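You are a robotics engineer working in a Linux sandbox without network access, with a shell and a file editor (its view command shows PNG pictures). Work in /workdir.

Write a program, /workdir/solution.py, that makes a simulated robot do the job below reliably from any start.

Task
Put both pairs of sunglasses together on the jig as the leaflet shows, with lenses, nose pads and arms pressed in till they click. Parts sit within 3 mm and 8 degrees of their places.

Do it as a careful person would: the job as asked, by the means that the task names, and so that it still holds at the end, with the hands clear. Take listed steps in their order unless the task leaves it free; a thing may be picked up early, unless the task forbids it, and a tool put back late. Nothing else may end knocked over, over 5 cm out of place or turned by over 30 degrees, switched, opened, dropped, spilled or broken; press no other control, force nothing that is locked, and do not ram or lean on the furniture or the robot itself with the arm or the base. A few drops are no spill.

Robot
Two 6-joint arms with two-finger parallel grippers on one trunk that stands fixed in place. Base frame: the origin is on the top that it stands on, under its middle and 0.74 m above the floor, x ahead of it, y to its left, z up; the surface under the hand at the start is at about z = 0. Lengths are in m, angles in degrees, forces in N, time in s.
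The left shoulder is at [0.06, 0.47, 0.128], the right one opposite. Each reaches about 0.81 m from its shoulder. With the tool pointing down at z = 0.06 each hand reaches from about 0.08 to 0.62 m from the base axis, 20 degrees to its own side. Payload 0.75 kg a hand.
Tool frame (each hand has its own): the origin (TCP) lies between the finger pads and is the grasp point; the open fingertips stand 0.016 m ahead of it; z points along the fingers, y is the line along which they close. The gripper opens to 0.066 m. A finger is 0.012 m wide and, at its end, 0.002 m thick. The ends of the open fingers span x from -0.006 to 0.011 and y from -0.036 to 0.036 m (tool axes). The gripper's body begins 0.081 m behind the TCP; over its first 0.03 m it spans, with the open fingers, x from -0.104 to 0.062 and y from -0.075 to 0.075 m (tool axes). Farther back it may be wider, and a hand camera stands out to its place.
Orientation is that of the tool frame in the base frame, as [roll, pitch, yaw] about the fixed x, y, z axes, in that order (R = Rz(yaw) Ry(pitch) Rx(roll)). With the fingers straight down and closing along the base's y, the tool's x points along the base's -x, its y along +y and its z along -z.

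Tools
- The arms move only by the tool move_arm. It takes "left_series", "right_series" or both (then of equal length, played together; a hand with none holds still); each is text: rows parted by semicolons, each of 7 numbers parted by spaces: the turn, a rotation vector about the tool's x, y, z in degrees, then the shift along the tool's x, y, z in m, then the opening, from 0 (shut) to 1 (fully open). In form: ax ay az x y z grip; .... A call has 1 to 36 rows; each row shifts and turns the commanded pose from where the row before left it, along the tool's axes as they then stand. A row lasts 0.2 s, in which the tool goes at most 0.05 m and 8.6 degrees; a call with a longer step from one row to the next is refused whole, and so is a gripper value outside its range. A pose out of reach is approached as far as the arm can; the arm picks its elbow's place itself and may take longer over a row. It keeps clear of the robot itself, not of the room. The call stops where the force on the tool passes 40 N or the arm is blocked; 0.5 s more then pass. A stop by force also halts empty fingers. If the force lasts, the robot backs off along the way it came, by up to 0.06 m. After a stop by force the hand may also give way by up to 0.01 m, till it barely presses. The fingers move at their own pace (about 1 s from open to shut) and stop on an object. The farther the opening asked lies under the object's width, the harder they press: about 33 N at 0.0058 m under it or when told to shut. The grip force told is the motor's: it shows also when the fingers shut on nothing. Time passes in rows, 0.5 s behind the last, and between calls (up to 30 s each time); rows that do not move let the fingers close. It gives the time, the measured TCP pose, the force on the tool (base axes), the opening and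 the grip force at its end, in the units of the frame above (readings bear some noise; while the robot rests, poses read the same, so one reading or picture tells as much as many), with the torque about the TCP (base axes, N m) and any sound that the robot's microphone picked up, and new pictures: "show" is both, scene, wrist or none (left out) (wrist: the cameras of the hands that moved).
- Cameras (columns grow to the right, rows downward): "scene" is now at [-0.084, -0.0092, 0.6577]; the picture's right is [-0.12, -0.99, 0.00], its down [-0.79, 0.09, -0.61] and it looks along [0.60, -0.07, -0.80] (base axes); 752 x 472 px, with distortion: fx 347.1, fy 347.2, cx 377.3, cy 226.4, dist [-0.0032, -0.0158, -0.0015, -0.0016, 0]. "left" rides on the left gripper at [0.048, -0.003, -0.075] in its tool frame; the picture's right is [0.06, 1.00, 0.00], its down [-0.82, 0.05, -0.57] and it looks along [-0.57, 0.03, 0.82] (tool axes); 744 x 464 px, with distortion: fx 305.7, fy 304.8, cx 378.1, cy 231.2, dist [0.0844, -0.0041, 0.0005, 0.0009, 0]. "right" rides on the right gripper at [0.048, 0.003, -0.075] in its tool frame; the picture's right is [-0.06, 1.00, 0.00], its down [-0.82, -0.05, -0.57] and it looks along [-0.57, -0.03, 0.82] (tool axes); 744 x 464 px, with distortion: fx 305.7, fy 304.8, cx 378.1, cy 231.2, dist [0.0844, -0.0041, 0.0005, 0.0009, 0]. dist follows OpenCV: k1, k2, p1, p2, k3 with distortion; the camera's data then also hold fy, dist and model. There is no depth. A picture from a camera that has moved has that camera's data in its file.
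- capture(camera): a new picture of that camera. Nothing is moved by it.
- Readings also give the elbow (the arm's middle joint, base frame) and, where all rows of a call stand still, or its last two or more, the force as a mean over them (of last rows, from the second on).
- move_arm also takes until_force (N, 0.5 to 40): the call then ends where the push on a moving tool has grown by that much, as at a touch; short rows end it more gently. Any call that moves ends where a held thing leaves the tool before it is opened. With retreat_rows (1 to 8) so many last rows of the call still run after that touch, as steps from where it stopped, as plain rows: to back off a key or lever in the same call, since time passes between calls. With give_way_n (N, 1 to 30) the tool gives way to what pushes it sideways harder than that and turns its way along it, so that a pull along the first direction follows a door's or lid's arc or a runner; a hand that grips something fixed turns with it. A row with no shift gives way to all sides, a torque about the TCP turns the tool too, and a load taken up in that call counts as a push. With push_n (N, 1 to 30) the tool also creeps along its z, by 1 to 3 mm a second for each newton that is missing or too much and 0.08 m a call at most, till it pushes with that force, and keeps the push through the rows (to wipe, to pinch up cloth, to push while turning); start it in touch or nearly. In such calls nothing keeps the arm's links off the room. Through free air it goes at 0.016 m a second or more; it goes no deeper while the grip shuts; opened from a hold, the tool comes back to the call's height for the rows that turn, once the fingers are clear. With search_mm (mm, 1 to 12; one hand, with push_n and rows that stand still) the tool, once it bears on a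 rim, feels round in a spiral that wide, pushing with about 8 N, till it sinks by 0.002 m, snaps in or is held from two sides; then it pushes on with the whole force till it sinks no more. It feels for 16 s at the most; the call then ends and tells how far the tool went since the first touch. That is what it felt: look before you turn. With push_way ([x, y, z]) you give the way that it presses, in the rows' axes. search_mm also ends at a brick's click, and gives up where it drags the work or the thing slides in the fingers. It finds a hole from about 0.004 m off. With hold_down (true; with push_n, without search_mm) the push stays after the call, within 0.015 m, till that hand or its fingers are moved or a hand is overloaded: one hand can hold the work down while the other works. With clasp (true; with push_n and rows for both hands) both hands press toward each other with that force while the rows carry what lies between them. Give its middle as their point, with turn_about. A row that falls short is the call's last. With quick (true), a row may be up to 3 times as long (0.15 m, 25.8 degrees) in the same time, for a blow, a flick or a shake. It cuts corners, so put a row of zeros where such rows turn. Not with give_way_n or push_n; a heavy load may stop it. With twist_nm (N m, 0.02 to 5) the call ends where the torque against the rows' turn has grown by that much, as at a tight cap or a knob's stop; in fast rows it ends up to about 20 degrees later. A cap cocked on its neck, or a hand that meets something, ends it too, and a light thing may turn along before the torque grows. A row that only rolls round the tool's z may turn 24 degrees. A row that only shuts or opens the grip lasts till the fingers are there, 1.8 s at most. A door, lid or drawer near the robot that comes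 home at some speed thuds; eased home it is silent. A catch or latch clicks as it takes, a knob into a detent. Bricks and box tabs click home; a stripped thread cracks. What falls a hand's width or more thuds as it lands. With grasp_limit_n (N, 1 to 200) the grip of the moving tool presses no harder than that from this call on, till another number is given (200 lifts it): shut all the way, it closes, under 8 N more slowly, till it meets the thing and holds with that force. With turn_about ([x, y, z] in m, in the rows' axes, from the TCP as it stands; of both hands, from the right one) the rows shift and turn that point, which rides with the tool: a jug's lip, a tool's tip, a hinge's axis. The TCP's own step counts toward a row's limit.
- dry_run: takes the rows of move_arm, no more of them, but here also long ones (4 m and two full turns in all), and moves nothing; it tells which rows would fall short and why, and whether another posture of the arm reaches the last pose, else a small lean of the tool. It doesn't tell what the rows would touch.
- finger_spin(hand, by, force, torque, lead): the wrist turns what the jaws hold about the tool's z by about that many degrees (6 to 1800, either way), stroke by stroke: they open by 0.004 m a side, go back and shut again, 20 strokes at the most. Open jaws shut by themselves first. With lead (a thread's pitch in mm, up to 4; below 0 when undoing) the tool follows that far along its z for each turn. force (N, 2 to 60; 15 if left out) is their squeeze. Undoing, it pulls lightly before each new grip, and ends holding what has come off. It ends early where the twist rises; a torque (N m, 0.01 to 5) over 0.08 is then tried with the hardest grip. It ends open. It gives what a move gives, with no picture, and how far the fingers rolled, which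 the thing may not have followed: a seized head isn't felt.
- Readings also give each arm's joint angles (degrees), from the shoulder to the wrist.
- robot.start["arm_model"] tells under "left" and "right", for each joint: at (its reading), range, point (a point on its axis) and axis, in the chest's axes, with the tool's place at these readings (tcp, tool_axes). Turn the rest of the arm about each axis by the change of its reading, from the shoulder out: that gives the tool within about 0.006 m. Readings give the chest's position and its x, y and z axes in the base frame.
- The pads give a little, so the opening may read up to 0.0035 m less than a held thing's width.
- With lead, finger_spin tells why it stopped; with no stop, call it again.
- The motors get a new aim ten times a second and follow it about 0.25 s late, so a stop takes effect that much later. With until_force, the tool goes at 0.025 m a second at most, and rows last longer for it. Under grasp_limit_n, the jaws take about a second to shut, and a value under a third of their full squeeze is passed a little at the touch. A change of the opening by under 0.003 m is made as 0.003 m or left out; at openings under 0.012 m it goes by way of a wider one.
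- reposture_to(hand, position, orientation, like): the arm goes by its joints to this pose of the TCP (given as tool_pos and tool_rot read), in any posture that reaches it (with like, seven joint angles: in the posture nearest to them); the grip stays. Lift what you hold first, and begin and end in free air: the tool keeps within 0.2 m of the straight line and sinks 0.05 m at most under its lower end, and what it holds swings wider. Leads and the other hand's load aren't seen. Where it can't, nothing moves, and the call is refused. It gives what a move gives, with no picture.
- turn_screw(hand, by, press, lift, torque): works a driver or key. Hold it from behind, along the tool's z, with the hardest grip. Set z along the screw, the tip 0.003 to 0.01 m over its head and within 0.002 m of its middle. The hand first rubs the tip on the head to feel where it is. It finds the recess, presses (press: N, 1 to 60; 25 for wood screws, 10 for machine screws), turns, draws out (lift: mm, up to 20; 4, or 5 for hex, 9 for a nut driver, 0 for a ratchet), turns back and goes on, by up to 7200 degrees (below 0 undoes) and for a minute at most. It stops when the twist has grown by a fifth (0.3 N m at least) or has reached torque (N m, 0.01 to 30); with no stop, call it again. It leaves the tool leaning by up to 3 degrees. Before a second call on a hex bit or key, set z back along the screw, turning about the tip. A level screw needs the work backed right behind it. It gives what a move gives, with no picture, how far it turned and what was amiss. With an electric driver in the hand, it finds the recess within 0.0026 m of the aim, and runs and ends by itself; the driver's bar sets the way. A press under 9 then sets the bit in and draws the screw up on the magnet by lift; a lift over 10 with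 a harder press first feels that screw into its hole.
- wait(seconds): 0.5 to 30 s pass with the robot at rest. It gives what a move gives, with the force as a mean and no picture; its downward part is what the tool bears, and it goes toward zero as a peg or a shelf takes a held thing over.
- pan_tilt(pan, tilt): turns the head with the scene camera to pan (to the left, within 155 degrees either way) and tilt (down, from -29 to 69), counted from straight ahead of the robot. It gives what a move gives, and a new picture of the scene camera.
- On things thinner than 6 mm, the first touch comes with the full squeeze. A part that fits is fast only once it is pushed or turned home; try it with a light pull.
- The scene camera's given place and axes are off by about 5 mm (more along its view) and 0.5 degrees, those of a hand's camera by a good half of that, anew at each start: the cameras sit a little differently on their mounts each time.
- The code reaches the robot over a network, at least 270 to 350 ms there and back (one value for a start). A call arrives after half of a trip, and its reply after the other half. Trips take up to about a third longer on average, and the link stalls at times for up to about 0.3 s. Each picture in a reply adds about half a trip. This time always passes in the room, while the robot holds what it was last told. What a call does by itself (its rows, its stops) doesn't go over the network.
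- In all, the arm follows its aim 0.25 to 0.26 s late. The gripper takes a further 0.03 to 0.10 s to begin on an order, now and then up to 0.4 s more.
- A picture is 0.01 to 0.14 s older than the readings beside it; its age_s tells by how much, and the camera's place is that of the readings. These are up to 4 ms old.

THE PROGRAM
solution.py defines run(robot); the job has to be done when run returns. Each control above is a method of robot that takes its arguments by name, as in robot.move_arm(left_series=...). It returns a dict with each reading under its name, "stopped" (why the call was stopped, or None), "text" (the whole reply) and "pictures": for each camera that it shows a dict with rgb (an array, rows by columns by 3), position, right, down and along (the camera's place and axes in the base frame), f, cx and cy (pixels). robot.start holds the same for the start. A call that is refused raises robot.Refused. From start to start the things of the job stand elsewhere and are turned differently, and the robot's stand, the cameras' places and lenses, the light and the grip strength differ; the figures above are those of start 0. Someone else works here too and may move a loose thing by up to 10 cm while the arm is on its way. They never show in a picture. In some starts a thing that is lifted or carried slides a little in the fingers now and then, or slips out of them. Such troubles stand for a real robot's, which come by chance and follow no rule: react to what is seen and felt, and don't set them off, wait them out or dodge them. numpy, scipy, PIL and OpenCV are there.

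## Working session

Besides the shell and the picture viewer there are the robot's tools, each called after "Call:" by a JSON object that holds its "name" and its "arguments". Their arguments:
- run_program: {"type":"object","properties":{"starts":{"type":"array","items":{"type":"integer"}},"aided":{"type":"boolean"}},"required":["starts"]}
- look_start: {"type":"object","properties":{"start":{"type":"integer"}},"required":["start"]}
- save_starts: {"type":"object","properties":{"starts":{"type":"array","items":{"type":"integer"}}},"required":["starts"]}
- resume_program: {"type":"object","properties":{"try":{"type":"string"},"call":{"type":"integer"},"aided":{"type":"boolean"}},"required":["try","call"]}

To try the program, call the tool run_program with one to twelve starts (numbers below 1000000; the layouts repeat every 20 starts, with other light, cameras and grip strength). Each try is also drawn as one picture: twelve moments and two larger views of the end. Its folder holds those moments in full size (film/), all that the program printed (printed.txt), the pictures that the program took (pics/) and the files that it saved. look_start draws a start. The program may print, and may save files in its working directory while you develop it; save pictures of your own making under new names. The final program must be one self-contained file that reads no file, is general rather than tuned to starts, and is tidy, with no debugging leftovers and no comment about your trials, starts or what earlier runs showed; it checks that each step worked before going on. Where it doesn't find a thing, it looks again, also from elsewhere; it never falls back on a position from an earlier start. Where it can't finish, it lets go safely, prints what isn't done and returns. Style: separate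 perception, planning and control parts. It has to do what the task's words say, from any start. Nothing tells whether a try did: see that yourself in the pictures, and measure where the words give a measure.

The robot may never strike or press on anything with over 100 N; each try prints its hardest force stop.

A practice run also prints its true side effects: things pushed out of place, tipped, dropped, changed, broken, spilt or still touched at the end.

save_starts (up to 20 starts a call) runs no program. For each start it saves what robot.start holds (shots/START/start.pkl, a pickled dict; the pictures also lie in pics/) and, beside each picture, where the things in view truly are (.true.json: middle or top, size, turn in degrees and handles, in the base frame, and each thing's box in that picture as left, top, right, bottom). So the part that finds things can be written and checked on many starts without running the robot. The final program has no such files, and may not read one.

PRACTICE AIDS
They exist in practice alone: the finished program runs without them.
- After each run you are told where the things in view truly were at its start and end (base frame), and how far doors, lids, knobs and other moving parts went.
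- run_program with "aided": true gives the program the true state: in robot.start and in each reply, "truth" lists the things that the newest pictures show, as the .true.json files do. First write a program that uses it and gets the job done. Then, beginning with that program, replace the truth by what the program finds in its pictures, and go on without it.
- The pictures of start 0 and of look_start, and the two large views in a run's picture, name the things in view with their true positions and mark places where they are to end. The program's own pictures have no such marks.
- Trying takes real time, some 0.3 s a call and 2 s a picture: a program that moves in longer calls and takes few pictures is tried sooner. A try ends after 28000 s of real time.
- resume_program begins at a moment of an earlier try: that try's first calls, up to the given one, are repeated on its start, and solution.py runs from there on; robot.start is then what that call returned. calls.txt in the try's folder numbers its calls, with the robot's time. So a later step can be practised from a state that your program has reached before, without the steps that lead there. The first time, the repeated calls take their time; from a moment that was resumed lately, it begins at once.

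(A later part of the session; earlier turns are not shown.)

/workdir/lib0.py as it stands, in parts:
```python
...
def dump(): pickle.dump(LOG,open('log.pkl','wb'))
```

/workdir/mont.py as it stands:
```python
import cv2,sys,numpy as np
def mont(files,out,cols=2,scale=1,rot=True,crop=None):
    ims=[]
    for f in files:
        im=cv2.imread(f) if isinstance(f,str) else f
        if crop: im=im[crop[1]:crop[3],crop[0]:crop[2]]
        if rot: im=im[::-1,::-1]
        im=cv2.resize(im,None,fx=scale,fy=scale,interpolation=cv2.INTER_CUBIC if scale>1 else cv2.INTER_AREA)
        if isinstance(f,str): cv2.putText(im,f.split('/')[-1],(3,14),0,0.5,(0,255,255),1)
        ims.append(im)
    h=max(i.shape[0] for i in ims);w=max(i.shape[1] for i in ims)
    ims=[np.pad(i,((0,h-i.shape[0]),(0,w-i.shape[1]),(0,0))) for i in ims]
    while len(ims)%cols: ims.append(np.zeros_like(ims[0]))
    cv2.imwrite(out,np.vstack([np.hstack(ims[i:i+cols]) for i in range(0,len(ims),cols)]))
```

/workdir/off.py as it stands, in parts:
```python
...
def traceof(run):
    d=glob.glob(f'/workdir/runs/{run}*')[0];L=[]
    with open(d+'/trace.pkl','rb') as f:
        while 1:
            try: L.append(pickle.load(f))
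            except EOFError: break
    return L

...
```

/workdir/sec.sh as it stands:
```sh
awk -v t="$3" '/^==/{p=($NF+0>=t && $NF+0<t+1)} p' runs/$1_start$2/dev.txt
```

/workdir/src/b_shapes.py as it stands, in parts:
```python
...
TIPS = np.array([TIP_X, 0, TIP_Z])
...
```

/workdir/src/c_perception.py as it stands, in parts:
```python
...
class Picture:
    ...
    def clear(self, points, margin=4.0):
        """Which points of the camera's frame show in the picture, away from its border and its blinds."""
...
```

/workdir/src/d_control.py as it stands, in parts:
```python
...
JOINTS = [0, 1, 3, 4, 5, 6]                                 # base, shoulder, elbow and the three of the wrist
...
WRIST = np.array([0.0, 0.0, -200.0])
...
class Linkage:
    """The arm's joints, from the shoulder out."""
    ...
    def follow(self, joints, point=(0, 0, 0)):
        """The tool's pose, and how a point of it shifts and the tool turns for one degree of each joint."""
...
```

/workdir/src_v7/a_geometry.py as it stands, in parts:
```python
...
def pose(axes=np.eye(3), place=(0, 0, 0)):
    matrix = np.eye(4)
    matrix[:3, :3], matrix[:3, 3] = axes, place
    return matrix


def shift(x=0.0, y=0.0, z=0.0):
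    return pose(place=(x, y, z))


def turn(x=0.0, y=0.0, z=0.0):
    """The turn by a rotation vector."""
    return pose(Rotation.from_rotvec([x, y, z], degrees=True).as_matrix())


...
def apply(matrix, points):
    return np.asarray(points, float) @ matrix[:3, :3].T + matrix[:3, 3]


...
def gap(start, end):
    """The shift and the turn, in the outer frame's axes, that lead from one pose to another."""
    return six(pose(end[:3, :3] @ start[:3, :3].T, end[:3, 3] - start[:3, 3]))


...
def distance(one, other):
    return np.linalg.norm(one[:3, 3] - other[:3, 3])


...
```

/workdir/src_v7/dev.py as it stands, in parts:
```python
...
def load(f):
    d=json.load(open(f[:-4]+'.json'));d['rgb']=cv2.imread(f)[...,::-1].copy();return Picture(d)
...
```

```bash
cd /workdir && cat tr2.py; python tr2.py 048_start128 526 640 left | cut -c1-210
```

```text
exec(open('off.py').read())
np.set_printoptions(precision=2,suppress=True,linewidth=220,floatmode='fixed')
T=traceof(sys.argv[1]);last=None;side=sys.argv[4] if len(sys.argv)>4 else None
for e in T:
    if float(sys.argv[2])<e['t']<float(sys.argv[3]) and side in(None,e['side']):
        print('%.0f'%e['t'],apply(e['pose'],TIPS).round(1),'j',e['joints'][[0,1,3,4,5,6]].round(1).tolist(),'lead',e['lead'],'str',e['strain'],'F',e['force'].round(0).astype(int),'rest',e['rest'][1:3])
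526 [452.20 250.50 101.40] j [50.2, 17.5, 103.0, -55.3, 67.2, 112.3] lead [ 0.13 -1.18 -0.18 -0.03 -0.05 -0.16] str [ 0.10 -1.22 -0.75] F [ 0  0 -4] rest [-0.15  0.22]
532 [292.60 -79.10 107.60] j [82.9, 45.2, 54.4, -51.7, 77.6, 92.1] lead [-19.58 -56.51 104.31  -7.33 -18.34  50.71] str [ 0.47  0.57 -0.54] F [ 0 10 -1] rest [-0.10  0.31]
533 [292.70 -79.60 107.80] j [82.9, 45.3, 54.2, -51.7, 77.7, 92.1] lead [-0.04 -0.29  0.41  0.41 -0.64  0.31] str [ 0.05  0.66 -0.51] F [-1 11 -1] rest [-0.67  0.70]
537 [335.30 -85.10 100.50] j [78.7, 49.2, 48.5, -51.6, 75.7, 87.8] lead [ 4.00 -5.02  7.79  0.14  0.73  5.11] str [ 0.32  0.76 -0.45] F [-2 12  0] rest [-0.74  0.75]
538 [335.00 -85.60 100.10] j [78.7, 49.3, 48.2, -51.5, 75.7, 87.6] lead [ 0.03 -0.05 -0.18  0.37 -0.13 -0.06] str [-0.09  0.73 -0.43] F [-3 11  0] rest [-0.77  0.56]
540 [356.50 -85.40  97.70] j [76.3, 50.4, 46.2, -50.3, 74.1, 85.1] lead [ 2.37 -1.43  2.42 -0.89  1.15  2.63] str [-0.11  0.70 -0.45] F [-3 12 -1] rest [-0.78  0.48]
542 [356.50 -85.90  97.60] j [76.3, 50.5, 46.1, -50.3, 74.1, 85.1] lead [-0.18 -0.39  0.48  0.56 -0.73  0.03] str [-0.11  0.93 -0.31] F [-3 12  0] rest [-0.87  0.63]
544 [355.60 -83.50  82.40] j [76.3, 50.5, 49.0, -50.7, 72.3, 86.5] lead [-0.15 -0.42 -2.24  0.91  1.00 -1.28] str [ 0.14 -1.16  0.43] F [  4 -14   0] rest [-0.99  0.67]
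546 [355.10 -84.30  84.80] j [76.4, 50.3, 48.8, -50.9, 72.4, 86.2] lead [ 0.06 -1.90  1.14  0.04 -0.49  0.79] str [-0.44 -1.49 -1.00] F [-2  3 -4] rest [-0.96  0.66]
547 [355.00 -84.40  85.30] j [76.4, 50.3, 48.8, -50.8, 72.4, 86.2] lead [-0.11 -2.22  0.55  0.01 -0.67  0.84] str [-0.65 -1.57 -0.08] F [  1 -11  -2] rest [-0.88  0.83]
552 [355.10 -84.40  85.50] j [76.4, 50.3, 48.8, -50.9, 72.4, 86.5] lead [-0.18 -2.12  0.74 -0.01 -0.67  0.56] str [-0.31 -0.22 -0.54] F [-2  6 -2] rest [-0.80  0.83]
557 [355.20 -84.30  85.40] j [76.4, 50.2, 48.9, -50.9, 72.3, 86.5] lead [-0.23 -1.17  0.52 -0.00 -0.63  0.52] str [-0.43 -0.34  0.19] F [ 0 -5  0] rest [-0.84  0.90]
559 [356.20 -83.90  83.90] j [76.3, 50.2, 49.2, -50.9, 72.0, 86.5] lead [-0.18 -1.22  0.49  0.08 -0.29  0.46] str [-0.20 -1.41 -0.35] F [ 1 -5 -3] rest [-0.86  0.83]
560 [356.20 -83.90  84.40] j [76.3, 50.2, 49.2, -50.9, 72.1, 86.5] lead [-0.22 -1.83  0.31  0.09 -0.16  0.44] str [-0.32 -1.34 -0.64] F [-1 -1 -3] rest [-0.78  0.84]
563 [359.10 -80.60  88.80] j [74.8, 51.4, 43.4, -44.7, 75.9, 82.4] lead [ 1.35 -3.37  6.67 -5.93 -4.47  4.49] str [-0.02  0.67 -0.40] F [-3 12 -1] rest [-0.71  0.87]
564 [358.20 -81.30  88.10] j [74.9, 51.6, 43.2, -44.7, 76.0, 82.4] lead [-0.11  0.16 -0.45  0.47  0.14  0.16] str [-0.00  0.53 -0.10] F [-2  6  0] rest [-0.60  0.55]
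566 [356.90 -82.10  87.70] j [75.1, 51.8, 42.8, -44.7, 76.3, 82.4] lead [ 0.07 -0.21  0.26  0.47 -0.19  0.17] str [ 0.17  0.72 -0.41] F [-3 13 -1] rest [-0.57  0.39]
568 [356.90 -82.50  88.10] j [75.1, 51.9, 42.6, -44.7, 76.2, 82.4] lead [ 0.14 -0.07 -0.06  0.56 -0.06  0.04] str [-0.18  0.49 -0.28] F [-3  9 -1] rest [-0.64  0.39]
569 [357.40 -82.50  88.30] j [75.0, 51.9, 42.6, -44.7, 76.2, 82.4] lead [-0.14 -0.16 -0.45  0.55 -0.03  0.04] str [-0.04  0.45 -0.16] F [-2  6  0] rest [-0.64  0.24]
571 [357.80 -83.50  90.70] j [75.0, 51.9, 42.1, -44.7, 76.3, 82.4] lead [-0.18 -0.33  0.24  0.54 -0.24  0.05] str [ 0.14  0.65 -0.40] F [-3 12 -1] rest [-0.65  0.13]
576 [357.70 -83.90  90.50] j [75.0, 52.1, 41.8, -44.7, 76.4, 82.4] lead [-0.02 -0.47  0.37  0.53 -0.32  0.10] str [ 0.09  0.65 -0.10] F [-2  7  0] rest [-0.74  0.24]
578 [357.60 -83.50  90.20] j [75.0, 52.1, 41.8, -44.7, 76.5, 82.5] lead [ 0.14 -0.43  0.61  0.45 -0.37  0.03] str [0.06 0.64 0.11] F [-1  4  1] rest [-0.83  0.38]
583 [357.40 -83.50  89.70] j [75.0, 52.4, 41.4, -44.6, 77.0, 82.1] lead [-0.03 -0.79  1.53  0.46 -0.92  0.48] str [ 0.03  0.68 -0.34] F [-3 12 -1] rest [-0.88  0.46]
588 [357.70 -84.30  89.70] j [75.0, 52.4, 41.2, -44.6, 76.8, 82.3] lead [-0.03 -1.06  1.67  0.41 -0.91  0.34] str [-0.03  0.54 -0.08] F [-2  6  0] rest [-1.05  0.76]
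589 [357.70 -84.40  89.70] j [75.0, 52.5, 41.2, -44.6, 76.8, 82.3] lead [-0.13 -0.85  1.05  0.40 -0.94  0.36] str [-0.01  0.44 -0.09] F [-1  5  0] rest [-1.13  0.84]
592 [357.30 -86.50  90.60] j [75.8, 52.6, 42.0, -47.4, 76.3, 83.5] lead [-0.85 -0.93  0.02  3.27 -0.28 -0.95] str [-0.03  0.73  0.47] F [ 0 -2  2] rest [-1.17  0.91]
593 [358.20 -82.90  84.40] j [75.7, 52.6, 43.2, -47.7, 76.1, 83.9] lead [ 0.23 -0.11 -0.23  0.22 -0.08 -0.07] str [ 0.14 -0.34  0.23] F [ 2 -6  0] rest [-1.08  0.78]
595 [358.30 -82.50  84.80] j [75.6, 52.6, 43.1, -47.7, 76.2, 83.8] lead [-0.19 -0.98  0.40  0.34 -0.05 -0.10] str [-0.00 -0.74 -0.44] F [ 0  1 -2] rest [-0.99  0.67]
597 [358.80 -83.50  91.70] j [75.7, 52.6, 41.9, -47.7, 76.9, 83.4] lead [ 0.00 -1.31  1.16  0.20 -0.82  0.41] str [ 0.10  0.45 -0.42] F [-3 11 -1] rest [-0.88  0.57]
598 [358.10 -85.50  88.40] j [75.8, 53.1, 41.6, -47.7, 76.7, 83.4] lead [ 0.06 -1.35  1.38  0.22 -0.52  0.39] str [ 0.12  0.76 -0.19] F [-2 10  0] rest [-1.01  0.85]
600 [357.80 -84.50  86.00] j [75.8, 53.1, 42.0, -47.7, 76.6, 83.4] lead [ 0.08 -0.28 -0.17  0.34 -0.28  0.27] str [-0.05 -0.34  0.17] F [ 1 -6  0] rest [-1.05  0.81]
605 [359.50 -84.00  86.30] j [75.6, 53.0, 42.1, -47.7, 76.6, 83.4] lead [-0.05 -1.51  1.21  0.31 -0.44  0.40] str [-0.14 -0.60  0.15] F [ 2 -8  0] rest [-1.04  0.78]
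606 [359.10 -83.50  85.60] j [75.7, 53.0, 42.3, -47.9, 76.5, 83.9] lead [-0.17 -1.55  1.04  0.46 -0.43 -0.06] str [ 0.06 -0.18  0.58] F [  3 -11   2] rest [-1.03  0.88]
611 [358.00 -84.00  86.20] j [75.8, 52.9, 42.4, -47.9, 76.5, 83.8] lead [ 0.06 -1.24  0.93  0.46 -0.31 -0.09] str [ 0.06 -0.55 -0.08] F [ 1 -3 -1] rest [-1.08  0.79]
616 [358.00 -84.10  85.90] j [75.8, 52.7, 42.9, -47.9, 76.1, 83.8] lead [ 0.15 -1.23  0.43  0.49 -0.08 -0.01] str [-0.07 -0.76  0.23] F [  2 -10   0] rest [-1.00  0.79]
618 [358.00 -84.10  86.00] j [75.8, 52.7, 42.9, -47.9, 76.1, 83.8] lead [-0.16 -1.33  0.56  0.48 -0.10  0.01] str [-0.10 -0.86  0.08] F [ 2 -8  0] rest [-0.90  0.67]
620 [356.90 -82.00  82.30] j [75.4, 52.5, 43.0, -46.0, 76.3, 83.4] lead [ 0.23 -1.08  0.28 -1.37 -0.13  0.33] str [ 0.05 -1.67 -0.40] F [ 2 -7 -3] rest [-0.79  0.63]
622 [357.60 -81.30  85.50] j [75.3, 52.4, 42.6, -46.0, 76.7, 83.5] lead [-0.12 -2.11  1.26  0.30 -0.48  0.22] str [-0.03 -1.36 -0.67] F [ 0 -1 -3] rest [-0.74  0.83]
624 [358.30 -81.60  85.80] j [75.2, 52.4, 42.5, -45.8, 76.6, 83.4] lead [-0.12 -2.11  1.04  0.15 -0.51  0.32] str [-0.10 -0.44 -0.25] F [ 0  0 -1] rest [-0.72  0.98]
629 [358.20 -81.70  86.80] j [75.2, 52.4, 42.3, -45.8, 76.8, 83.5] lead [-0.14 -1.17  0.74  0.12 -0.57  0.35] str [ 0.15 -0.11 -0.35] F [-1  5 -1] rest [-0.74  0.97]
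634 [358.20 -82.80  90.30] j [75.2, 52.4, 41.7, -45.8, 77.0, 83.1] lead [ 0.12 -1.08  1.48  0.09 -0.78  0.70] str [-0.03  0.09 -0.01] F [0 1 0] rest [-0.80  1.04]
635 [358.30 -82.20  87.80] j [75.2, 52.5, 41.9, -45.8, 76.9, 83.1] lead [ 0.18 -1.34  1.21  0.06 -0.73  0.73] str [ 0.17  0.56 -0.21] F [-2  8  0] rest [-0.94  1.14]
636 [358.30 -82.20  87.70] j [75.2, 52.5, 41.9, -45.8, 76.9, 83.1] lead [ 0.03 -0.75  1.62  0.06 -0.87  0.71] str [ 0.10  0.81 -0.17] F [-2 10  0] rest [-1.00  1.26]
639 [355.20 -81.80  82.40] j [75.9, 50.4, 48.0, -48.7, 73.1, 85.6] lead [-0.67  1.32 -4.51  3.14  2.94 -1.93] str [-0.16 -1.59  0.23] F [  3 -15  -1] rest [-1.14  1.39]
```

```bash
cd /workdir && cat > fr.py <<'EOF'
exec(open('off.py').read())
np.set_printoptions(precision=2,suppress=True,linewidth=220,floatmode='fixed')
import collections
for run in sorted(glob.glob('runs/048*')+glob.glob('runs/047*')):
    T=traceof(run[5:])
    for side in ('left','right'):
        S=[e for e in T if e['side']==side];R=collections.defaultdict(list)
        for a,b in zip(S,S[1:]):
            d=(b['joints']-a['joints'])[[0,1,3]]
            sh=np.array([60,470 if side=='left' else -470]);r=np.linalg.norm(apply(b['pose'],[0,0,-200])[:2]-sh)
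            band=0 if r<330 else 1 if r<450 else 2
            for j in (0,1,2):
                if .25<abs(d[j])<4 and abs(b['strain']).max()<2.2 and b['t']-a['t']<3.5: R[j,int(np.sign(d[j])),band].append(b['strain'][j])
        print(run[5:],side[0],' | '.join('j%d%s '%(j,'+-'[s<0])+' '.join('%5.2f'%np.median(R[j,s,b]) if len(R[j,s,b])>2 else '  -  ' for b in (0,1,2)) for j in (1,2) for s in (-1,1)),'| j0 %.2f %.2f'%tuple(np.median(R[0,s,0]+R[0,s,1]+R[0,s,2]) for s in (-1,1)))
EOF
python fr.py
```

```text
047_start103 l j1- -0.76 -1.00 -1.49 | j1+  0.44  0.47  0.65 | j2- -0.70 -0.70 -0.65 | j2+  0.67  0.58  0.58 | j0 -0.08 0.08
047_start103 r j1- -0.60   -   -1.33 | j1+  0.31  0.56  0.65 | j2- -0.63 -0.59 -0.62 | j2+  0.49   -    0.43 | j0 -0.07 0.04
047_start104 l j1- -0.65 -0.97 -1.43 | j1+  0.39  0.50  0.65 | j2- -0.70 -0.72 -0.65 | j2+  0.55  0.56  0.52 | j0 -0.10 0.06
047_start104 r j1- -0.72 -1.11   -   | j1+  0.36  0.50   -   | j2- -0.67 -0.51   -   | j2+  0.54   -     -   | j0 -0.07 0.03
047_start108 l j1-   -   -1.34 -1.57 | j1+  0.39  0.64  0.72 | j2- -0.69 -0.70 -0.54 | j2+  0.48  0.57  0.45 | j0 -0.08 0.14
047_start108 r j1- -0.36 -1.13   -   | j1+  0.26  0.63   -   | j2- -0.56 -0.74   -   | j2+  0.58  0.53   -   | j0 -0.07 0.03
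047_start109 l j1- -0.70 -1.19 -1.28 | j1+  0.37  0.59  0.70 | j2- -0.64 -0.71 -0.49 | j2+  0.50  0.45  0.40 | j0 -0.03 0.05
047_start109 r j1- -0.64 -1.23   -   | j1+  0.43  0.61   -   | j2- -0.61 -0.61   -   | j2+  0.48  0.45   -   | j0 -0.04 0.05
047_start113 l j1- -0.70 -0.88 -1.34 | j1+  0.37  0.51  0.57 | j2- -0.56 -0.52 -0.50 | j2+  0.42  0.38  0.44 | j0 -0.06 0.08
047_start113 r j1- -0.54   -   -1.30 | j1+  0.28  0.48  0.70 | j2- -0.51 -0.48 -0.53 | j2+  0.44  0.41  0.40 | j0 -0.06 0.09
047_start114 l j1- -0.90 -1.31 -1.36 | j1+  0.47  0.55  0.66 | j2- -0.62 -0.54 -0.40 | j2+  0.45  0.49  0.36 | j0 -0.05 0.08
047_start114 r j1- -0.47 -1.20   -   | j1+  0.32  0.59   -   | j2- -0.63 -0.71   -   | j2+  0.58  0.51   -   | j0 -0.07 0.07
047_start118 l j1- -0.98   -   -1.32 | j1+  0.54  0.57  0.76 | j2- -0.56 -0.59 -0.55 | j2+  0.45  0.51  0.44 | j0 -0.08 0.01
047_start118 r j1- -0.62 -1.20 -1.27 | j1+  0.32  0.58  0.59 | j2- -0.59 -0.65 -0.74 | j2+  0.50  0.44   -   | j0 -0.03 0.07
047_start119 l j1- -0.58 -1.02 -1.37 | j1+  0.30  0.57  0.72 | j2- -0.68 -0.63 -0.55 | j2+  0.45  0.42  0.42 | j0 -0.09 0.03
047_start119 r j1- -0.72 -1.21   -   | j1+  0.46  0.63   -   | j2- -0.61 -0.59   -   | j2+  0.54  0.53   -   | j0 -0.07 0.09
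048_start100 l j1- -0.68 -1.09 -1.21 | j1+  0.38  0.59  0.68 | j2- -0.72 -0.70 -0.53 | j2+  0.64  0.55  0.59 | j0 -0.09 0.05
048_start100 r j1- -0.72 -1.02 -1.25 | j1+  0.33  0.61  0.70 | j2- -0.71 -0.81 -0.72 | j2+  0.54  0.59  0.59 | j0 -0.07 0.06
048_start101 l j1- -0.56 -1.20   -   | j1+  0.31  0.65  0.62 | j2- -0.57 -0.64 -0.60 | j2+  0.51  0.56  0.51 | j0 -0.06 0.03
048_start101 r j1- -0.75 -1.05 -1.33 | j1+  0.40  0.58  0.66 | j2- -0.65 -0.59 -0.62 | j2+  0.56  0.52  0.62 | j0 -0.07 0.04
048_start116 l j1- -0.91 -1.31   -   | j1+  0.52  0.58   -   | j2- -0.61 -0.52   -   | j2+  0.47  0.42   -   | j0 -0.14 0.04
048_start116 r j1- -0.61 -1.03 -1.33 | j1+  0.36  0.49  0.68 | j2- -0.66 -0.60 -0.62 | j2+  0.53  0.45  0.60 | j0 -0.03 0.12
048_start123 l j1- -0.64 -1.09 -1.23 | j1+  0.33  0.54  0.75 | j2- -0.80 -0.75 -0.66 | j2+  0.63  0.58  0.57 | j0 -0.05 0.03
048_start123 r j1- -0.62   -   -1.34 | j1+  0.30  0.46  0.69 | j2- -0.61 -0.60 -0.54 | j2+  0.47   -    0.50 | j0 -0.06 0.03
048_start128 l j1-   -   -1.22 -1.58 | j1+   -    0.58  0.70 | j2-   -   -0.68 -0.45 | j2+  0.47  0.55  0.31 | j0 -0.10 -0.00
048_start128 r j1- -0.49 -1.13 -1.17 | j1+  0.28  0.54   -   | j2- -0.56 -0.64   -   | j2+  0.57  0.58  0.45 | j0 -0.07 0.07
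048_start129 l j1- -0.73 -1.11 -1.43 | j1+  0.36  0.62  0.74 | j2- -0.68 -0.59 -0.55 | j2+  0.56  0.56  0.45 | j0 -0.14 -0.01
048_start129 r j1- -0.67 -1.21   -   | j1+  0.50  0.51   -   | j2- -0.48 -0.60   -   | j2+  0.51  0.41   -   | j0 -0.07 0.05
048_start134 l j1- -0.95   -   -1.44 | j1+  0.48  0.67  0.72 | j2- -0.63   -   -0.42 | j2+  0.43  0.45  0.39 | j0 -0.06 0.12
048_start134 r j1- -0.49 -1.30   -   | j1+  0.27  0.61   -   | j2- -0.64 -0.67   -   | j2+  0.60  0.50   -   | j0 -0.04 0.05
048_start139 l j1- -0.66 -1.17 -1.26 | j1+  0.41  0.57  0.63 | j2- -0.51 -0.62 -0.47 | j2+  0.51  0.35  0.44 | j0 -0.05 0.05
048_start139 r j1- -0.71 -1.18   -   | j1+  0.39  0.64   -   | j2- -0.64 -0.64   -   | j2+  0.53  0.48   -   | j0 -0.12 0.08
```

```bash
cd /workdir && cat > tr3.py <<'EOF'
exec(open('off.py').read())
exec(open('src/d_control.py').read())
np.set_printoptions(precision=2,suppress=True,linewidth=220,floatmode='fixed',sign=' ')
START=pickle.load(open('shots/0/start.pkl','rb'))
LK={s:Linkage(START,s) for s in ('left','right')}
def leads(run,side):
    S=[e for e in traceof(run) if e['side']==side]
    for a,b in zip(S,S[1:]):
        a['J']=LK[side].follow(a['joints'][JOINTS])[1];a['true']=np.linalg.solve(a['J'],gap(a['pose'],b['aim']));a['q']=a['joints'][JOINTS]
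    return S[:-1]
if __name__=='__main__':
    S=leads(sys.argv[1],sys.argv[4])
    for p,e in zip(S,S[1:]):
        if float(sys.argv[2])<e['t']<float(sys.argv[3]):
            print('%.0f'%e['t'],apply(e['pose'],TIPS).round(1),'cmd',(e['q']+e['true']-p['q'])[:3],'went',(e['q']-p['q'])[:3],'lead',e['true'][:3],'str',e['strain'],'l-s',(e['true'][:3]-e['strain'])[1:],'rest',p['rest'][1:3])
EOF
python tr3.py 048_start128 530 626 left
```

```text
532 [292.60 -79.10 107.60] cmd [ 32.65  27.47 -48.34] went [ 32.70  27.70 -48.60] lead [-0.05 -0.23  0.26] str [ 0.47  0.57 -0.54] l-s [-0.81  0.80] rest [-0.15  0.22]
533 [292.70 -79.60 107.80] cmd [-0.04 -0.19  0.21] went [ 0.00  0.10 -0.20] lead [-0.04 -0.29  0.41] str [ 0.05  0.66 -0.51] l-s [-0.96  0.92] rest [-0.10  0.31]
537 [335.30 -85.10 100.50] cmd [-4.17  3.84 -5.86] went [-4.20  3.90 -5.70] lead [ 0.03 -0.06 -0.16] str [ 0.32  0.76 -0.45] l-s [-0.82  0.29] rest [-0.67  0.70]
538 [335.00 -85.60 100.10] cmd [ 0.03  0.05 -0.48] went [ 0.00  0.10 -0.30] lead [ 0.03 -0.05 -0.18] str [-0.09  0.73 -0.43] l-s [-0.78  0.25] rest [-0.74  0.75]
540 [356.50 -85.40  97.70] cmd [-2.58  0.74 -1.54] went [-2.40  1.10 -2.00] lead [-0.18 -0.36  0.46] str [-0.11  0.70 -0.45] l-s [-1.07  0.91] rest [-0.77  0.56]
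542 [356.50 -85.90  97.60] cmd [-0.18 -0.29  0.38] went [ 0.00  0.10 -0.10] lead [-0.18 -0.39  0.48] str [-0.11  0.93 -0.31] l-s [-1.32  0.79] rest [-0.78  0.48]
544 [355.60 -83.50  82.40] cmd [ 0.16 -2.07  3.99] went [ 0.00  0.00  2.90] lead [ 0.16 -2.07  1.09] str [ 0.14 -1.16  0.43] l-s [-0.91  0.66] rest [-0.87  0.63]
546 [355.10 -84.30  84.80] cmd [ 0.01 -2.34  0.10] went [ 0.10 -0.20 -0.20] lead [-0.09 -2.14  0.30] str [-0.44 -1.49 -1.00] l-s [-0.65  1.30] rest [-0.99  0.67]
547 [355.00 -84.40  85.30] cmd [-0.20 -2.14  0.74] went [ 0.00  0.00  0.00] lead [-0.20 -2.14  0.74] str [-0.65 -1.57 -0.08] l-s [-0.57  0.82] rest [-0.96  0.66]
552 [355.10 -84.40  85.50] cmd [-0.24 -1.19  0.58] went [ 0.00  0.00  0.00] lead [-0.24 -1.19  0.58] str [-0.31 -0.22 -0.54] l-s [-0.97  1.12] rest [-0.88  0.83]
557 [355.20 -84.30  85.40] cmd [-0.29 -1.34  0.92] went [ 0.00 -0.10  0.10] lead [-0.29 -1.24  0.82] str [-0.43 -0.34  0.19] l-s [-0.90  0.64] rest [-0.80  0.83]
559 [356.20 -83.90  83.90] cmd [-0.33 -1.98  0.81] went [-0.10  0.00  0.30] lead [-0.23 -1.98  0.51] str [-0.20 -1.41 -0.35] l-s [-0.57  0.86] rest [-0.84  0.90]
560 [356.20 -83.90  84.40] cmd [-0.22 -1.83  0.31] went [ 0.00  0.00  0.00] lead [-0.22 -1.83  0.31] str [-0.32 -1.34 -0.64] l-s [-0.49  0.94] rest [-0.86  0.83]
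563 [359.10 -80.60  88.80] cmd [-1.50  1.54 -6.45] went [-1.50  1.20 -5.80] lead [-0.00  0.34 -0.65] str [-0.02  0.67 -0.40] l-s [-0.33 -0.25] rest [-0.78  0.84]
564 [358.20 -81.30  88.10] cmd [ 0.32  0.28 -0.41] went [ 0.10  0.20 -0.20] lead [ 0.22  0.08 -0.21] str [-0.00  0.53 -0.10] l-s [-0.46 -0.11] rest [-0.71  0.87]
566 [356.90 -82.10  87.70] cmd [ 0.37  0.08 -0.39] went [ 0.20  0.20 -0.40] lead [ 0.17 -0.12  0.01] str [ 0.17  0.72 -0.41] l-s [-0.85  0.42] rest [-0.60  0.55]
568 [356.90 -82.50  88.10] cmd [-0.19 -0.06 -0.70] went [ 0.00  0.10 -0.20] lead [-0.19 -0.16 -0.50] str [-0.18  0.49 -0.28] l-s [-0.65 -0.22] rest [-0.57  0.39]
569 [357.40 -82.50  88.30] cmd [-0.28 -0.24 -0.35] went [-0.10  0.00  0.00] lead [-0.18 -0.24 -0.35] str [-0.04  0.45 -0.16] l-s [-0.69 -0.19] rest [-0.64  0.39]
571 [357.80 -83.50  90.70] cmd [ 0.00 -0.33 -0.36] went [ 0.00  0.00 -0.50] lead [ 0.00 -0.33  0.14] str [ 0.14  0.65 -0.40] l-s [-0.98  0.54] rest [-0.64  0.24]
576 [357.70 -83.90  90.50] cmd [ 0.12 -0.27  0.40] went [ 0.00  0.20 -0.30] lead [ 0.12 -0.47  0.70] str [ 0.09  0.65 -0.10] l-s [-1.12  0.79] rest [-0.65  0.13]
578 [357.60 -83.50  90.20] cmd [ 0.02 -0.36  0.80] went [ 0.00  0.00  0.00] lead [ 0.02 -0.36  0.80] str [ 0.06  0.64  0.11] l-s [-1.00  0.69] rest [-0.74  0.24]
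583 [357.40 -83.50  89.70] cmd [-0.05 -0.58  0.93] went [ 0.00  0.30 -0.40] lead [-0.05 -0.88  1.33] str [ 0.03  0.68 -0.34] l-s [-1.57  1.67] rest [-0.83  0.38]
588 [357.70 -84.30  89.70] cmd [-0.13 -0.81  0.78] went [ 0.00  0.00 -0.20] lead [-0.13 -0.81  0.98] str [-0.03  0.54 -0.08] l-s [-1.36  1.06] rest [-0.88  0.46]
589 [357.70 -84.40  89.70] cmd [-0.13 -0.75  1.05] went [ 0.00  0.10  0.00] lead [-0.13 -0.85  1.05] str [-0.01  0.44 -0.09] l-s [-1.30  1.14] rest [-1.05  0.76]
592 [357.30 -86.50  90.60] cmd [ 0.90  0.01  1.67] went [ 0.80  0.10  0.80] lead [ 0.10 -0.09  0.87] str [-0.03  0.73  0.47] l-s [-0.82  0.40] rest [-1.13  0.84]
593 [358.20 -82.90  84.40] cmd [-0.29 -1.11  1.81] went [-0.10  0.00  1.20] lead [-0.19 -1.11  0.61] str [ 0.14 -0.34  0.23] l-s [-0.77  0.39] rest [-1.17  0.91]
595 [358.30 -82.50  84.80] cmd [-0.11 -1.29 -0.27] went [-0.10  0.00 -0.10] lead [-0.01 -1.29 -0.17] str [-0.00 -0.74 -0.44] l-s [-0.55  0.27] rest [-1.08  0.78]
597 [358.80 -83.50  91.70] cmd [ 0.25 -0.90 -0.05] went [ 0.10  0.00 -1.20] lead [ 0.15 -0.90  1.15] str [ 0.10  0.45 -0.42] l-s [-1.35  1.57] rest [-0.99  0.67]
598 [358.10 -85.50  88.40] cmd [ 0.20  0.11  0.20] went [ 0.10  0.50 -0.30] lead [ 0.10 -0.39  0.50] str [ 0.12  0.76 -0.19] l-s [-1.15  0.69] rest [-0.88  0.57]
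600 [357.80 -84.50  86.00] cmd [-0.21 -1.37  1.28] went [ 0.00  0.00  0.40] lead [-0.21 -1.37  0.88] str [-0.05 -0.34  0.17] l-s [-1.03  0.71] rest [-1.01  0.85]
605 [359.50 -84.00  86.30] cmd [-0.32 -1.69  1.41] went [-0.20 -0.10  0.10] lead [-0.12 -1.59  1.31] str [-0.14 -0.60  0.15] l-s [-0.99  1.16] rest [-1.05  0.81]
606 [359.10 -83.50  85.60] cmd [ 0.27 -1.40  1.32] went [ 0.10  0.00  0.20] lead [ 0.17 -1.40  1.12] str [ 0.06 -0.18  0.58] l-s [-1.22  0.54] rest [-1.04  0.78]
611 [358.00 -84.00  86.20] cmd [ 0.24 -1.44  0.79] went [ 0.10 -0.10  0.10] lead [ 0.14 -1.34  0.69] str [ 0.06 -0.55 -0.08] l-s [-0.79  0.77] rest [-1.03  0.88]
616 [358.00 -84.10  85.90] cmd [-0.16 -1.53  1.05] went [ 0.00 -0.20  0.50] lead [-0.16 -1.33  0.55] str [-0.07 -0.76  0.23] l-s [-0.58  0.32] rest [-1.08  0.79]
618 [358.00 -84.10  86.00] cmd [-0.16 -1.33  0.56] went [ 0.00  0.00  0.00] lead [-0.16 -1.33  0.56] str [-0.10 -0.86  0.08] l-s [-0.47  0.49] rest [-1.00  0.79]
620 [356.90 -82.00  82.30] cmd [-0.60 -2.49  1.09] went [-0.40 -0.20  0.10] lead [-0.20 -2.29  0.99] str [ 0.05 -1.67 -0.40] l-s [-0.62  1.40] rest [-0.90  0.67]
622 [357.60 -81.30  85.50] cmd [-0.31 -2.11  0.33] went [-0.10 -0.10 -0.40] lead [-0.21 -2.01  0.73] str [-0.03 -1.36 -0.67] l-s [-0.65  1.40] rest [-0.79  0.63]
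624 [358.30 -81.60  85.80] cmd [-0.23 -1.25  0.60] went [-0.10  0.00 -0.10] lead [-0.13 -1.25  0.70] str [-0.10 -0.44 -0.25] l-s [-0.81  0.95] rest [-0.74  0.83]
```

```bash
cd /workdir && cat > t6.py <<'EOF'
exec(open('tr3.py').read().split("if __name__")[0])
rows=[]
for run in sorted(glob.glob('runs/048*')+glob.glob('runs/047*')):
    for side in ('left','right'):
        S=leads(run[5:],side)
        # stretches with little motion
        seg=[]
        def flush():
            if len(seg)>=8:
                ls=np.array([e['true'][:3]-e['strain'] for e in seg]);q=np.mean([e['q'] for e in seg],0)
                cmd=np.array([e['q']+e['true'] for e in seg]);d=np.diff(cmd,axis=0)
                r=ls-ls.mean(0);st=np.array([e['strain'] for e in seg]);st=st-st.mean(0)
                rows.append((q[2],q[4],r[:,0].std(),r[:,1].std(),r[:,2].std(),np.corrcoef(r[:,1],r[:,2])[0,1],np.corrcoef(np.sign(d[:,2])*np.minimum(abs(d[:,2]),1),r[1:,2])[0,1],np.corrcoef(st[:,1],r[:,1])[0,1],np.corrcoef(st[:,2],r[:,2])[0,1],ls[:,1].mean(),ls[:,2].mean()))
            seg.clear()
        for e in S:
            if abs(e['strain']).max()>1.9: continue
            if seg and distance(seg[0]['pose'],e['pose'])>25: flush()
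            seg.append(e)
R=np.array(rows)
print('elbow n | std base sh el | corr sh-el, corr el-dcmd, corr strain sh, el | mean')
for lo in range(30,150,10):
    m=(R[:,0]>=lo)&(R[:,0]<lo+10)
    if m.any(): print(lo,m.sum(),np.nanmedian(R[m,2:],0),R[m,-2:].std(0))
EOF
python t6.py
```

```text
elbow n | std base sh el | corr sh-el, corr el-dcmd, corr strain sh, el | mean
40 5 [ 0.15  0.33  0.50 -0.44  0.18 -0.53 -0.61 -0.90  0.55] [ 0.25  0.46]
50 12 [ 0.13  0.31  0.46  0.06 -0.05 -0.74 -0.59 -0.61  0.26] [ 0.30  0.39]
60 21 [ 0.14  0.35  0.38  0.04 -0.04 -0.76 -0.61 -0.48  0.22] [ 0.35  0.35]
70 34 [ 0.14  0.26  0.33  0.08 -0.25 -0.73 -0.73 -0.50 -0.10] [ 0.40  0.30]
80 35 [ 0.13  0.27  0.33  0.23 -0.17 -0.76 -0.76 -0.56 -0.22] [ 0.40  0.29]
90 27 [ 0.12  0.29  0.32  0.24 -0.23 -0.79 -0.74 -0.50 -0.04] [ 0.35  0.23]
100 47 [ 0.12  0.28  0.30  0.41 -0.25 -0.78 -0.74 -0.10 -0.16] [ 0.40  0.19]
110 38 [ 0.11  0.24  0.25  0.33 -0.20 -0.84 -0.82 -0.02 -0.09] [ 0.34  0.24]
120 35 [ 0.13  0.22  0.27  0.17 -0.32 -0.78 -0.79 -0.14 -0.19] [ 0.34  0.17]
130 56 [ 0.12  0.16  0.21  0.14 -0.37 -0.68 -0.80  0.08 -0.12] [ 0.31  0.18]
140 52 [ 0.16  0.16  0.20  0.08 -0.34 -0.50 -0.71  0.02 -0.21] [ 0.27  0.18]
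```

```bash
cd /workdir && cat > t7.py <<'EOF'
exec(open('tr3.py').read().split("if __name__")[0])
D={}
def levers(lk,q):
    link=pose();piv=[];ways=[]
    for axis,pivot,angle in zip(lk.axes,lk.points,q-lk.at):
        ways.append(link[:3,:3]@axis);piv.append(apply(link,pivot));link=link@shift(*pivot)@turn(*axis*angle)@shift(*-pivot)
    tool=link@lk.tool
    pts=[piv[2],apply(tool,WRIST),tool[:3,3]]
    return [[-np.cross(ways[j],p-piv[j])[2]/1000 for p in pts] for j in (1,2)]
for run in sorted(glob.glob('runs/048*')+glob.glob('runs/047*')+glob.glob('runs/045*')):
    for side in ('left','right'):
        S=leads(run[5:],side)
        for a,b in zip(S,S[1:]):
            d=b['q']-a['q'];L=levers(LK[side],b['q'])
            for j in (1,2):
                if .3<abs(d[j])<6 and abs(b['strain']).max()<2.2 and b['t']-a['t']<3.5:
                    D.setdefault((j,int(np.sign(d[j]))),[]).append([*L[j-1],b['strain'][j],b['true'][j],b['q'][2],hash((run,side))%1000])
pickle.dump(D,open('fric.pkl','wb'))
from scipy.optimize import least_squares
for k,v in sorted(D.items()):
    v=np.array(v)
    for name,col in (('strain',3),('lead',4)):
        for cols in ([1],[0,1],[0,1,2]):
            A=np.c_[np.ones(len(v)),v[:,cols]];r=least_squares(lambda p:A@p-v[:,col],np.zeros(A.shape[1]),loss='soft_l1',f_scale=.1)
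            print(k,len(v),name,cols,r.x,'mad %.2f'%(1.48*np.median(abs(r.fun))))
    print('  levers',np.percentile(v[:,:3],[5,50,95],axis=0).T.ravel())
EOF
python t7.py
```

```text
(1, -1) 1188 strain [1] [-0.02 -2.78] mad 0.14
(1, -1) 1188 strain [0, 1] [ 0.22  1.30 -3.82] mad 0.14
(1, -1) 1188 strain [0, 1, 2] [ 0.21  1.30 -3.97  0.16] mad 0.14
(1, -1) 1188 lead [1] [ 0.36 -3.80] mad 0.44
(1, -1) 1188 lead [0, 1] [ 0.39  0.13 -3.91] mad 0.43
(1, -1) 1188 lead [0, 1, 2] [ 0.60  0.19 -0.50 -3.85] mad 0.39
  levers [-0.07  0.06  0.25  0.16  0.30  0.54  0.20  0.32  0.56]
(1, 1) 2104 strain [1] [ 0.08  1.24] mad 0.14
(1, 1) 2104 strain [0, 1] [ 0.08  0.03  1.21] mad 0.14
(1, 1) 2104 strain [0, 1, 2] [ 0.08  0.06  1.12  0.08] mad 0.14
(1, 1) 2104 lead [1] [ 0.52 -0.76] mad 0.41
(1, 1) 2104 lead [0, 1] [ 1.23  3.89 -3.88] mad 0.39
(1, 1) 2104 lead [0, 1, 2] [ 1.23  3.15 -1.54 -1.98] mad 0.38
  levers [-0.07  0.09  0.24  0.16  0.33  0.53  0.21  0.35  0.56]
(2, -1) 1443 strain [1] [-0.82  0.82] mad 0.17
(2, -1) 1443 strain [0, 1] [-0.82  0.06  0.82] mad 0.17
(2, -1) 1443 strain [0, 1, 2] [-0.93 -2.93  0.23  0.96] mad 0.16
(2, -1) 1443 lead [1] [-1.59  4.21] mad 0.34
(2, -1) 1443 lead [0, 1] [-1.59 -3.95  4.21] mad 0.34
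(2, -1) 1443 lead [0, 1, 2] [ -1.48 -27.86   4.67  -0.81] mad 0.34
  levers [ 0.00  0.00  0.00  0.21  0.27  0.30  0.22  0.29  0.34]
(2, 1) 1536 strain [1] [ 0.83 -1.28] mad 0.15
(2, 1) 1536 strain [0, 1] [ 0.83  0.00 -1.28] mad 0.15
(2, 1) 1536 strain [0, 1, 2] [ 0.83  2.59 -1.28  0.00] mad 0.15
(2, 1) 1536 lead [1] [-0.02  1.07] mad 0.32
(2, 1) 1536 lead [0, 1] [-0.02  0.00  1.07] mad 0.32
(2, 1) 1536 lead [0, 1, 2] [  0.18 -20.06   2.63  -2.19] mad 0.32
  levers [-0.00  0.00  0.00  0.21  0.25  0.30  0.21  0.28  0.35]
```

```bash
cd /workdir && cat > t8.py <<'EOF'
exec(open('tr3.py').read().split("if __name__")[0])
out={0:[],1:[],2:[]}
for run in sorted(glob.glob('runs/048*')+glob.glob('runs/047*')+glob.glob('runs/045*')):
    for side in ('left','right'):
        S=leads(run[5:],side);seg=[]
        def flush():
            for j in (0,1,2):
                g={s:[(e['true'][j],e['strain'][j]) for e in seg if .25<s*e['d'][j]<8 and e['dt']<3.5] for s in (-1,1)}
                if g[1] and g[-1]:
                    r=np.linalg.norm(apply(seg[0]['pose'],WRIST)[:2]-LK[side].points[0,:2])/1000
                    out[j].append([r,*(np.median(g[1],0)-np.median(g[-1],0))])
            seg.clear()
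        for a,e in zip(S,S[1:]):
            e['d']=e['q']-a['q'];e['dt']=e['t']-a['t']
            if abs(e['strain']).max()>2.0: continue
            if seg and distance(seg[0]['pose'],e['pose'])>50: flush()
            seg.append(e)
for j in out:
    v=np.array(out[j])
    for lo in (.1,.2,.3,.4,.5):
        m=(v[:,0]>=lo)&(v[:,0]<lo+.1)
        if m.any(): print(j,lo,m.sum(),np.median(v[m],0),'%.2f'%(np.median(v[m,1])/np.median(v[m,2])),v[m].std(0))
EOF
python t8.py; sed -n 1,200p mock.py | grep -n -i "fric\|stic\|strain" 
```

```text
0 0.1 57 [ 0.17  0.18  0.11] 1.62 [ 0.02  0.25  0.08]
0 0.2 146 [ 0.25  0.22  0.13] 1.68 [ 0.03  0.22  0.12]
0 0.3 84 [ 0.36  0.26  0.14] 1.88 [ 0.03  0.17  0.16]
0 0.4 76 [ 0.47  0.26  0.13] 1.96 [ 0.03  0.13  0.21]
0 0.5 49 [ 0.53  0.26  0.17] 1.51 [ 0.02  0.13  0.25]
1 0.1 56 [ 0.17  0.73  0.78] 0.95 [ 0.02  0.18  0.18]
1 0.2 146 [ 0.25  0.95  1.12] 0.85 [ 0.03  0.19  0.20]
1 0.3 101 [ 0.37  1.26  1.63] 0.77 [ 0.03  0.18  0.25]
1 0.4 112 [ 0.47  1.60  1.96] 0.82 [ 0.03  0.27  0.26]
1 0.5 65 [ 0.53  1.78  2.15] 0.83 [ 0.02  0.26  0.30]
2 0.1 59 [ 0.17  0.85  1.16] 0.73 [ 0.02  0.18  0.18]
2 0.2 149 [ 0.25  0.84  1.18] 0.71 [ 0.03  0.22  0.19]
2 0.3 97 [ 0.37  0.79  1.14] 0.69 [ 0.03  0.25  0.17]
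2 0.4 123 [ 0.47  0.66  1.12] 0.59 [ 0.03  0.29  0.19]
2 0.5 98 [ 0.53  0.52  0.93] 0.56 [ 0.02  0.49  0.31]
17:        e=j-SAG-s.j[d];Fr=G['FRICTION'];c=np.clip(e,-Fr,Fr);s.j[d]=s.j[d]+e-c+c*np.array([0,.025,.08,0,0,0])*.3;s.e[d]=c
```

```bash
cd /workdir && for d in runs/04*; do [ -f $d/dev.txt ] && awk -v d=$d '/^==/{p=$2" "$3} /SLID/{gsub(/[\[\]]/," "); if ($6*$6+$7*$7+$8*$8>9 || $9*$9+$10*$10+$11*$11>49) print d,p,$6,$7,$8,$9,$10,$11}' $d/dev.txt; done; echo; sh sec.sh 048 100 363 | cut -c1-150 | head -60; grep -B12 -A3 "^!!.*held thing" runs/040_start109/dev.txt | cut -c1-150
```

```text
runs/040_start106 coral lens -1.09 0.27 -0.09 -4.53 -24.33 -0.78
runs/040_start109 tortoiseshell arm 12.9 0.05 1.29 0.14 -17.39 -0.06
runs/040_start109 tortoiseshell arm 9.69 0.12 1.56 0.1 -7.76 -0.05
runs/040_start111 tortoiseshell arm 6.84 0.25 0.41 0.3 -6.9 0.19
runs/040_start111 tortoiseshell arm 4.85 -0.09 0.33 -0.16 -3.51 0.11
runs/040_start111 tortoiseshell arm 3.21 0.01 0.6 -0.02 -1.9 0.08
runs/044_start102 tortoiseshell arm -18.84 -0. 4.99 0.14 21.08 0.39
runs/044_start102 coral arm -1.86 0. -5.77 0.02 2.8 -0.08
runs/044_start114 coral arm -3.07 0.22 1.68 0.27 3.72 0.52
runs/045_start103 coral arm 0.71 0.36 -4.27 0.5 -0.55 -0.09
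runs/045_start104 tortoiseshell front -0.25 0.21 -3.42 4.87 0.17 -0.47
runs/045_start104 tortoiseshell lens 0.48 -0.09 -3.89 1.08 -18.93 0.36
runs/045_start108 tortoiseshell arm 1.55 0.06 -4.05 0.04 -1.28 0.16
runs/045_start108 coral lens -1.02 0.09 -0.36 -2.35 -26.27 -0.31
runs/045_start109 coral arm -5.26 0.26 0.76 0.27 8.37 -0.64
runs/045_start109 coral arm 4.19 -0.01 -0.05 -0.01 -3.59 -0.18
runs/045_start109 coral arm -5.62 0.05 0.82 0.04 5.53 -0.09
runs/045_start109 coral arm 17.53 0.5 4.2 0.44 -22.16 0.29
runs/045_start109 coral arm 5.77 -0.65 0.12 -0.44 -3.48 -0.45
runs/045_start112 coral arm -3.83 0.17 -0.69 0.27 3.47 -0.04
runs/047_start119 coral nose 0.71 -0.02 1.09 0.16 -7.55 -0.04
runs/048_start100 tortoiseshell nose 2.28 0.01 4.5 -0.18 -37.7 0.31
runs/048_start100 tortoiseshell nose -4.22 0.1 -3.13 0.34 35.96 -0.07
runs/048_start101 tortoiseshell arm 0.06 0.15 -3.96 0.13 0.8 0.22
runs/048_start128 tortoiseshell arm 3.43 0.2 -1.35 0.22 -4.38 -0.01
runs/048_start128 tortoiseshell arm -3.61 0.06 2.13 -0.02 4.41 0.04
runs/048_start134 tortoiseshell lens -1.17 -0.02 -0.5 1.3 -24.74 0.2
runs/048_start134 coral arm -2.71 0. -4.71 0.01 3.02 -0.12
runs/048_start139 tortoiseshell arm -2.78 0.03 1.18 0.01 3.74 0.05

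== tortoiseshell nose pad [11.   0.   4.9] 363.9
   margin 20 [ -2.65   0.    20.29   0.   156.     0.  ]
   30 board  0.99 253 [ 8.18  5.3   2.25  1.31 -1.26  0.82]
   30 part   1.00  87 [ 0.07  0.04 -0.05 -0.04  0.06  0.05]
   slide [-1.04 -0.94  2.25] [ 0.28 -0.13 -0.17]
   31 board  1.00 206 [-0.68 -1.71  0.11 -0.08  0.04  0.03]
   31 part   1.00  87 [ 0.1  -0.05 -0.11 -0.08  0.09 -0.12]
   slide [ 0.95 -1.25  0.97] [0.09 0.1  0.14]
   settle 0 0s [-0.77  1.02] 0.97 [ 0.07  0.34 -0.24] [ 0.13 -0.25]
   slide [ 1.83 -1.86 -0.3 ] [0.09 0.2  0.04]
   settle 2 3s [0.29 0.6 ] 1.35 [0.26 0.14 0.04] [ 0.2  -0.32]
   32 board  1.00 197 [-0.37 -0.84  0.16  0.04  0.02 -0.13]
   32 part   1.00  87 [ 0.17 -0.04 -0.12 -0.01  0.09 -0.16]
   settle 4 7s [-0.26  0.51] -0.27 [ 0.27 -0.13 -0.07] [ 0.23 -0.17]
   grip 16.299999999999997 [-0.08  0.01  0.65  0.18  0.14 -0.26] [ 0.    0.2   0.01 -0.1   0.    0.  ]
   slide [ 2.66 -1.45 -1.29] [-0.18  0.2   0.02]
   33 held   1.00  43 [-0.19  0.05  0.24  0.08 -0.34  0.01]
   slide [-0.85  1.02 -2.48] [-0.46 -0.2   0.1 ]
   -> held 399.8
   34 held   1.00  45 [ 0.23 -0.04 -0.34 -0.03  0.08  0.02]
   34 jig    0.73 625 [ 2.45  0.95 -0.82  0.35 -0.75  0.53]
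   34 front  0.79 462 [-0.   -0.03  0.04 -0.26 -0.04  0.03]
   slide [-1.8  -1.34 -1.1 ] [-0.11 -0.48  0.7 ]
   SLID 0.6545575774130367 29 0.7766439351765478 42 [  2.28   0.01   4.5   -0.18 -37.7    0.31]
   35 held   0.78  42 [-0.  0.  0. -0.  0.  0.]
   35 jig    0.70 547 [-0.46 -1.11  0.37 -0.18  0.35 -0.05]
tortoiseshell nose pad: the nose pad has swung in the fingers
   slide [ 0.17 -2.91 -2.02] [-0.39 -0.48  0.34]
   turn 20 0.0
astray
   SLID 0.5259402879164017 30 1.0 44 [-4.22  0.1  -3.13  0.34 35.96 -0.07]
   36 held   1.00  44 [ 0.  0.  0.  0.  0. -0.]
   36 jig    0.70 424 [-3.69  1.13 -0.57  0.14  0.77 -0.71]
tortoiseshell nose pad: the nose pad has swung in the fingers
   slide [ 1.8  -0.94  4.94] [0.2  0.4  0.05]
   turn 20 0.0
   37 held   1.00  44 [-0.48 -0.04 -0.02 -0.01  1.93  0.  ]
   37 jig    0.71 622 [ 3.58 -0.04  0.41 -0.02 -0.71  0.78]
   37 front  0.81 478 [ 0.05 -0.02  0.02 -0.2  -0.15 -0.04]
   slide [ 0.06 -0.48 -0.44] [-0.18  0.24 -0.01]
   38 held   0.90  39 [-0.48 -0.03  0.14 -0.09  1.46  0.08]
   38 jig    0.68 542 [-0.44 -1.17  0.46 -0.21  0.09 -0.11]
   38 front  0.78 455 [ 0.06  0.04 -0.02 -0.18 -0.24 -0.1 ]
   slide [-0.43 -0.22  2.29] [ 0.16  0.5  -0.13]
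   settle 2 3s [0.33 0.41] 2.86 [ 0.24 -0.01  0.01] [-1.03 -0.32]
   39 held   0.98  43 [-0.42 -0.04 -0.02  0.06  1.83  0.02]
   39 jig    0.69 504 [-0.45 -0.41 -0.03 -0.04  0.15 -0.02]
   39 front  0.76 427 [ 0.09  0.08 -0.05 -0.19 -0.29 -0.12]
   miss [-0.23  0.16] 2.86
   settle 7 26s [ 0.33 -0.15] 0.55 [-0.15 -0.46  0.24] [-0.79 -0.52]
   40 held   0.95  42 [-0.35 -0.07 -0.08  0.02  1.73  0.02]
   40 jig    0.67 471 [-0.14 -0.19 -0.12 -0.   -0.03 -0.1 ]
   40 front  0.75 403 [ 0.08  0.07 -0.06 -0.15 -0.25 -0.1 ]
   miss [ 0.26 -0.44] 0.54
   sink [4.44 3.34 1.54 1.34 1.34]
   off [0.2  1.07 3.39]
   push 3 [0.26 0.89 3.1 ] [-2.52  5.8   1.12]
   push 5 [0.07 0.22 2.33] [-0.34  0.4   1.69]
   41 held   0.98  43 [-0.34 -0.06 -0.09  0.03  1.75  0.03]
   41 jig    0.70 436 [-0.18  0.4   0.29 -0.12 -0.12  0.12]
   85 part   0.94 137 [-0.02  0.21  0.07  0.16  0.28 -1.  ]
   86 board  0.87 270 [ 0.93 -0.59  1.27 -0.39  0.37  0.1 ]
   86 part   0.99 129 [ 0.66  0.03 -0.    0.14  0.63 -1.11]
   settle 2 3s [ 0.24 -0.37] -0.64 [ 0.08  0.07 -0.2 ] [ 0.09 -0.02]
   settle 2 7s [ 0.55 -0.22] 0.89 [ 0.23 -0.21 -0.03] [0.2  0.01]
   87 board  0.79 212 [-0.27  0.37  1.    0.33  0.47 -0.36]
   87 part   1.00 108 [ 0.51 -0.07  0.03  0.01  0.62 -1.61]
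   settle 9 46s [ 0.45 -0.27] -0.48 [-0.08  0.23  0.07] [ 0.2  -0.19]
   grip 4.0 [ 2.03  1.72 -0.38 -0.11  0.06 -0.07] [-1.91 -0.6   0.2   0.17 -0.6   0.04]
!! 1022.4 None ["right hand out of reach, approached as far as the arm can: row 7 (row 7: the arm can't take that pose from this posture; short by 0.0
coral arm: a pose is out of reach
!! 1024.5 None ["right hand out of reach, approached as far as the arm can: row 1 (row 1: the arm can't take that pose from this posture; short by 0.0
!! 1031.3 stopped in row 14 (right hand): the held thing left the tool; the commanded pose is now the measured one []
coral arm: stopped in row 14 (right hand): the held thing left the tool; the commanded pose is now the measured one
coral arm: the arm is lost
   88 gone   0.00   0 [0. 0. 0. 0. 0. 0.]
```

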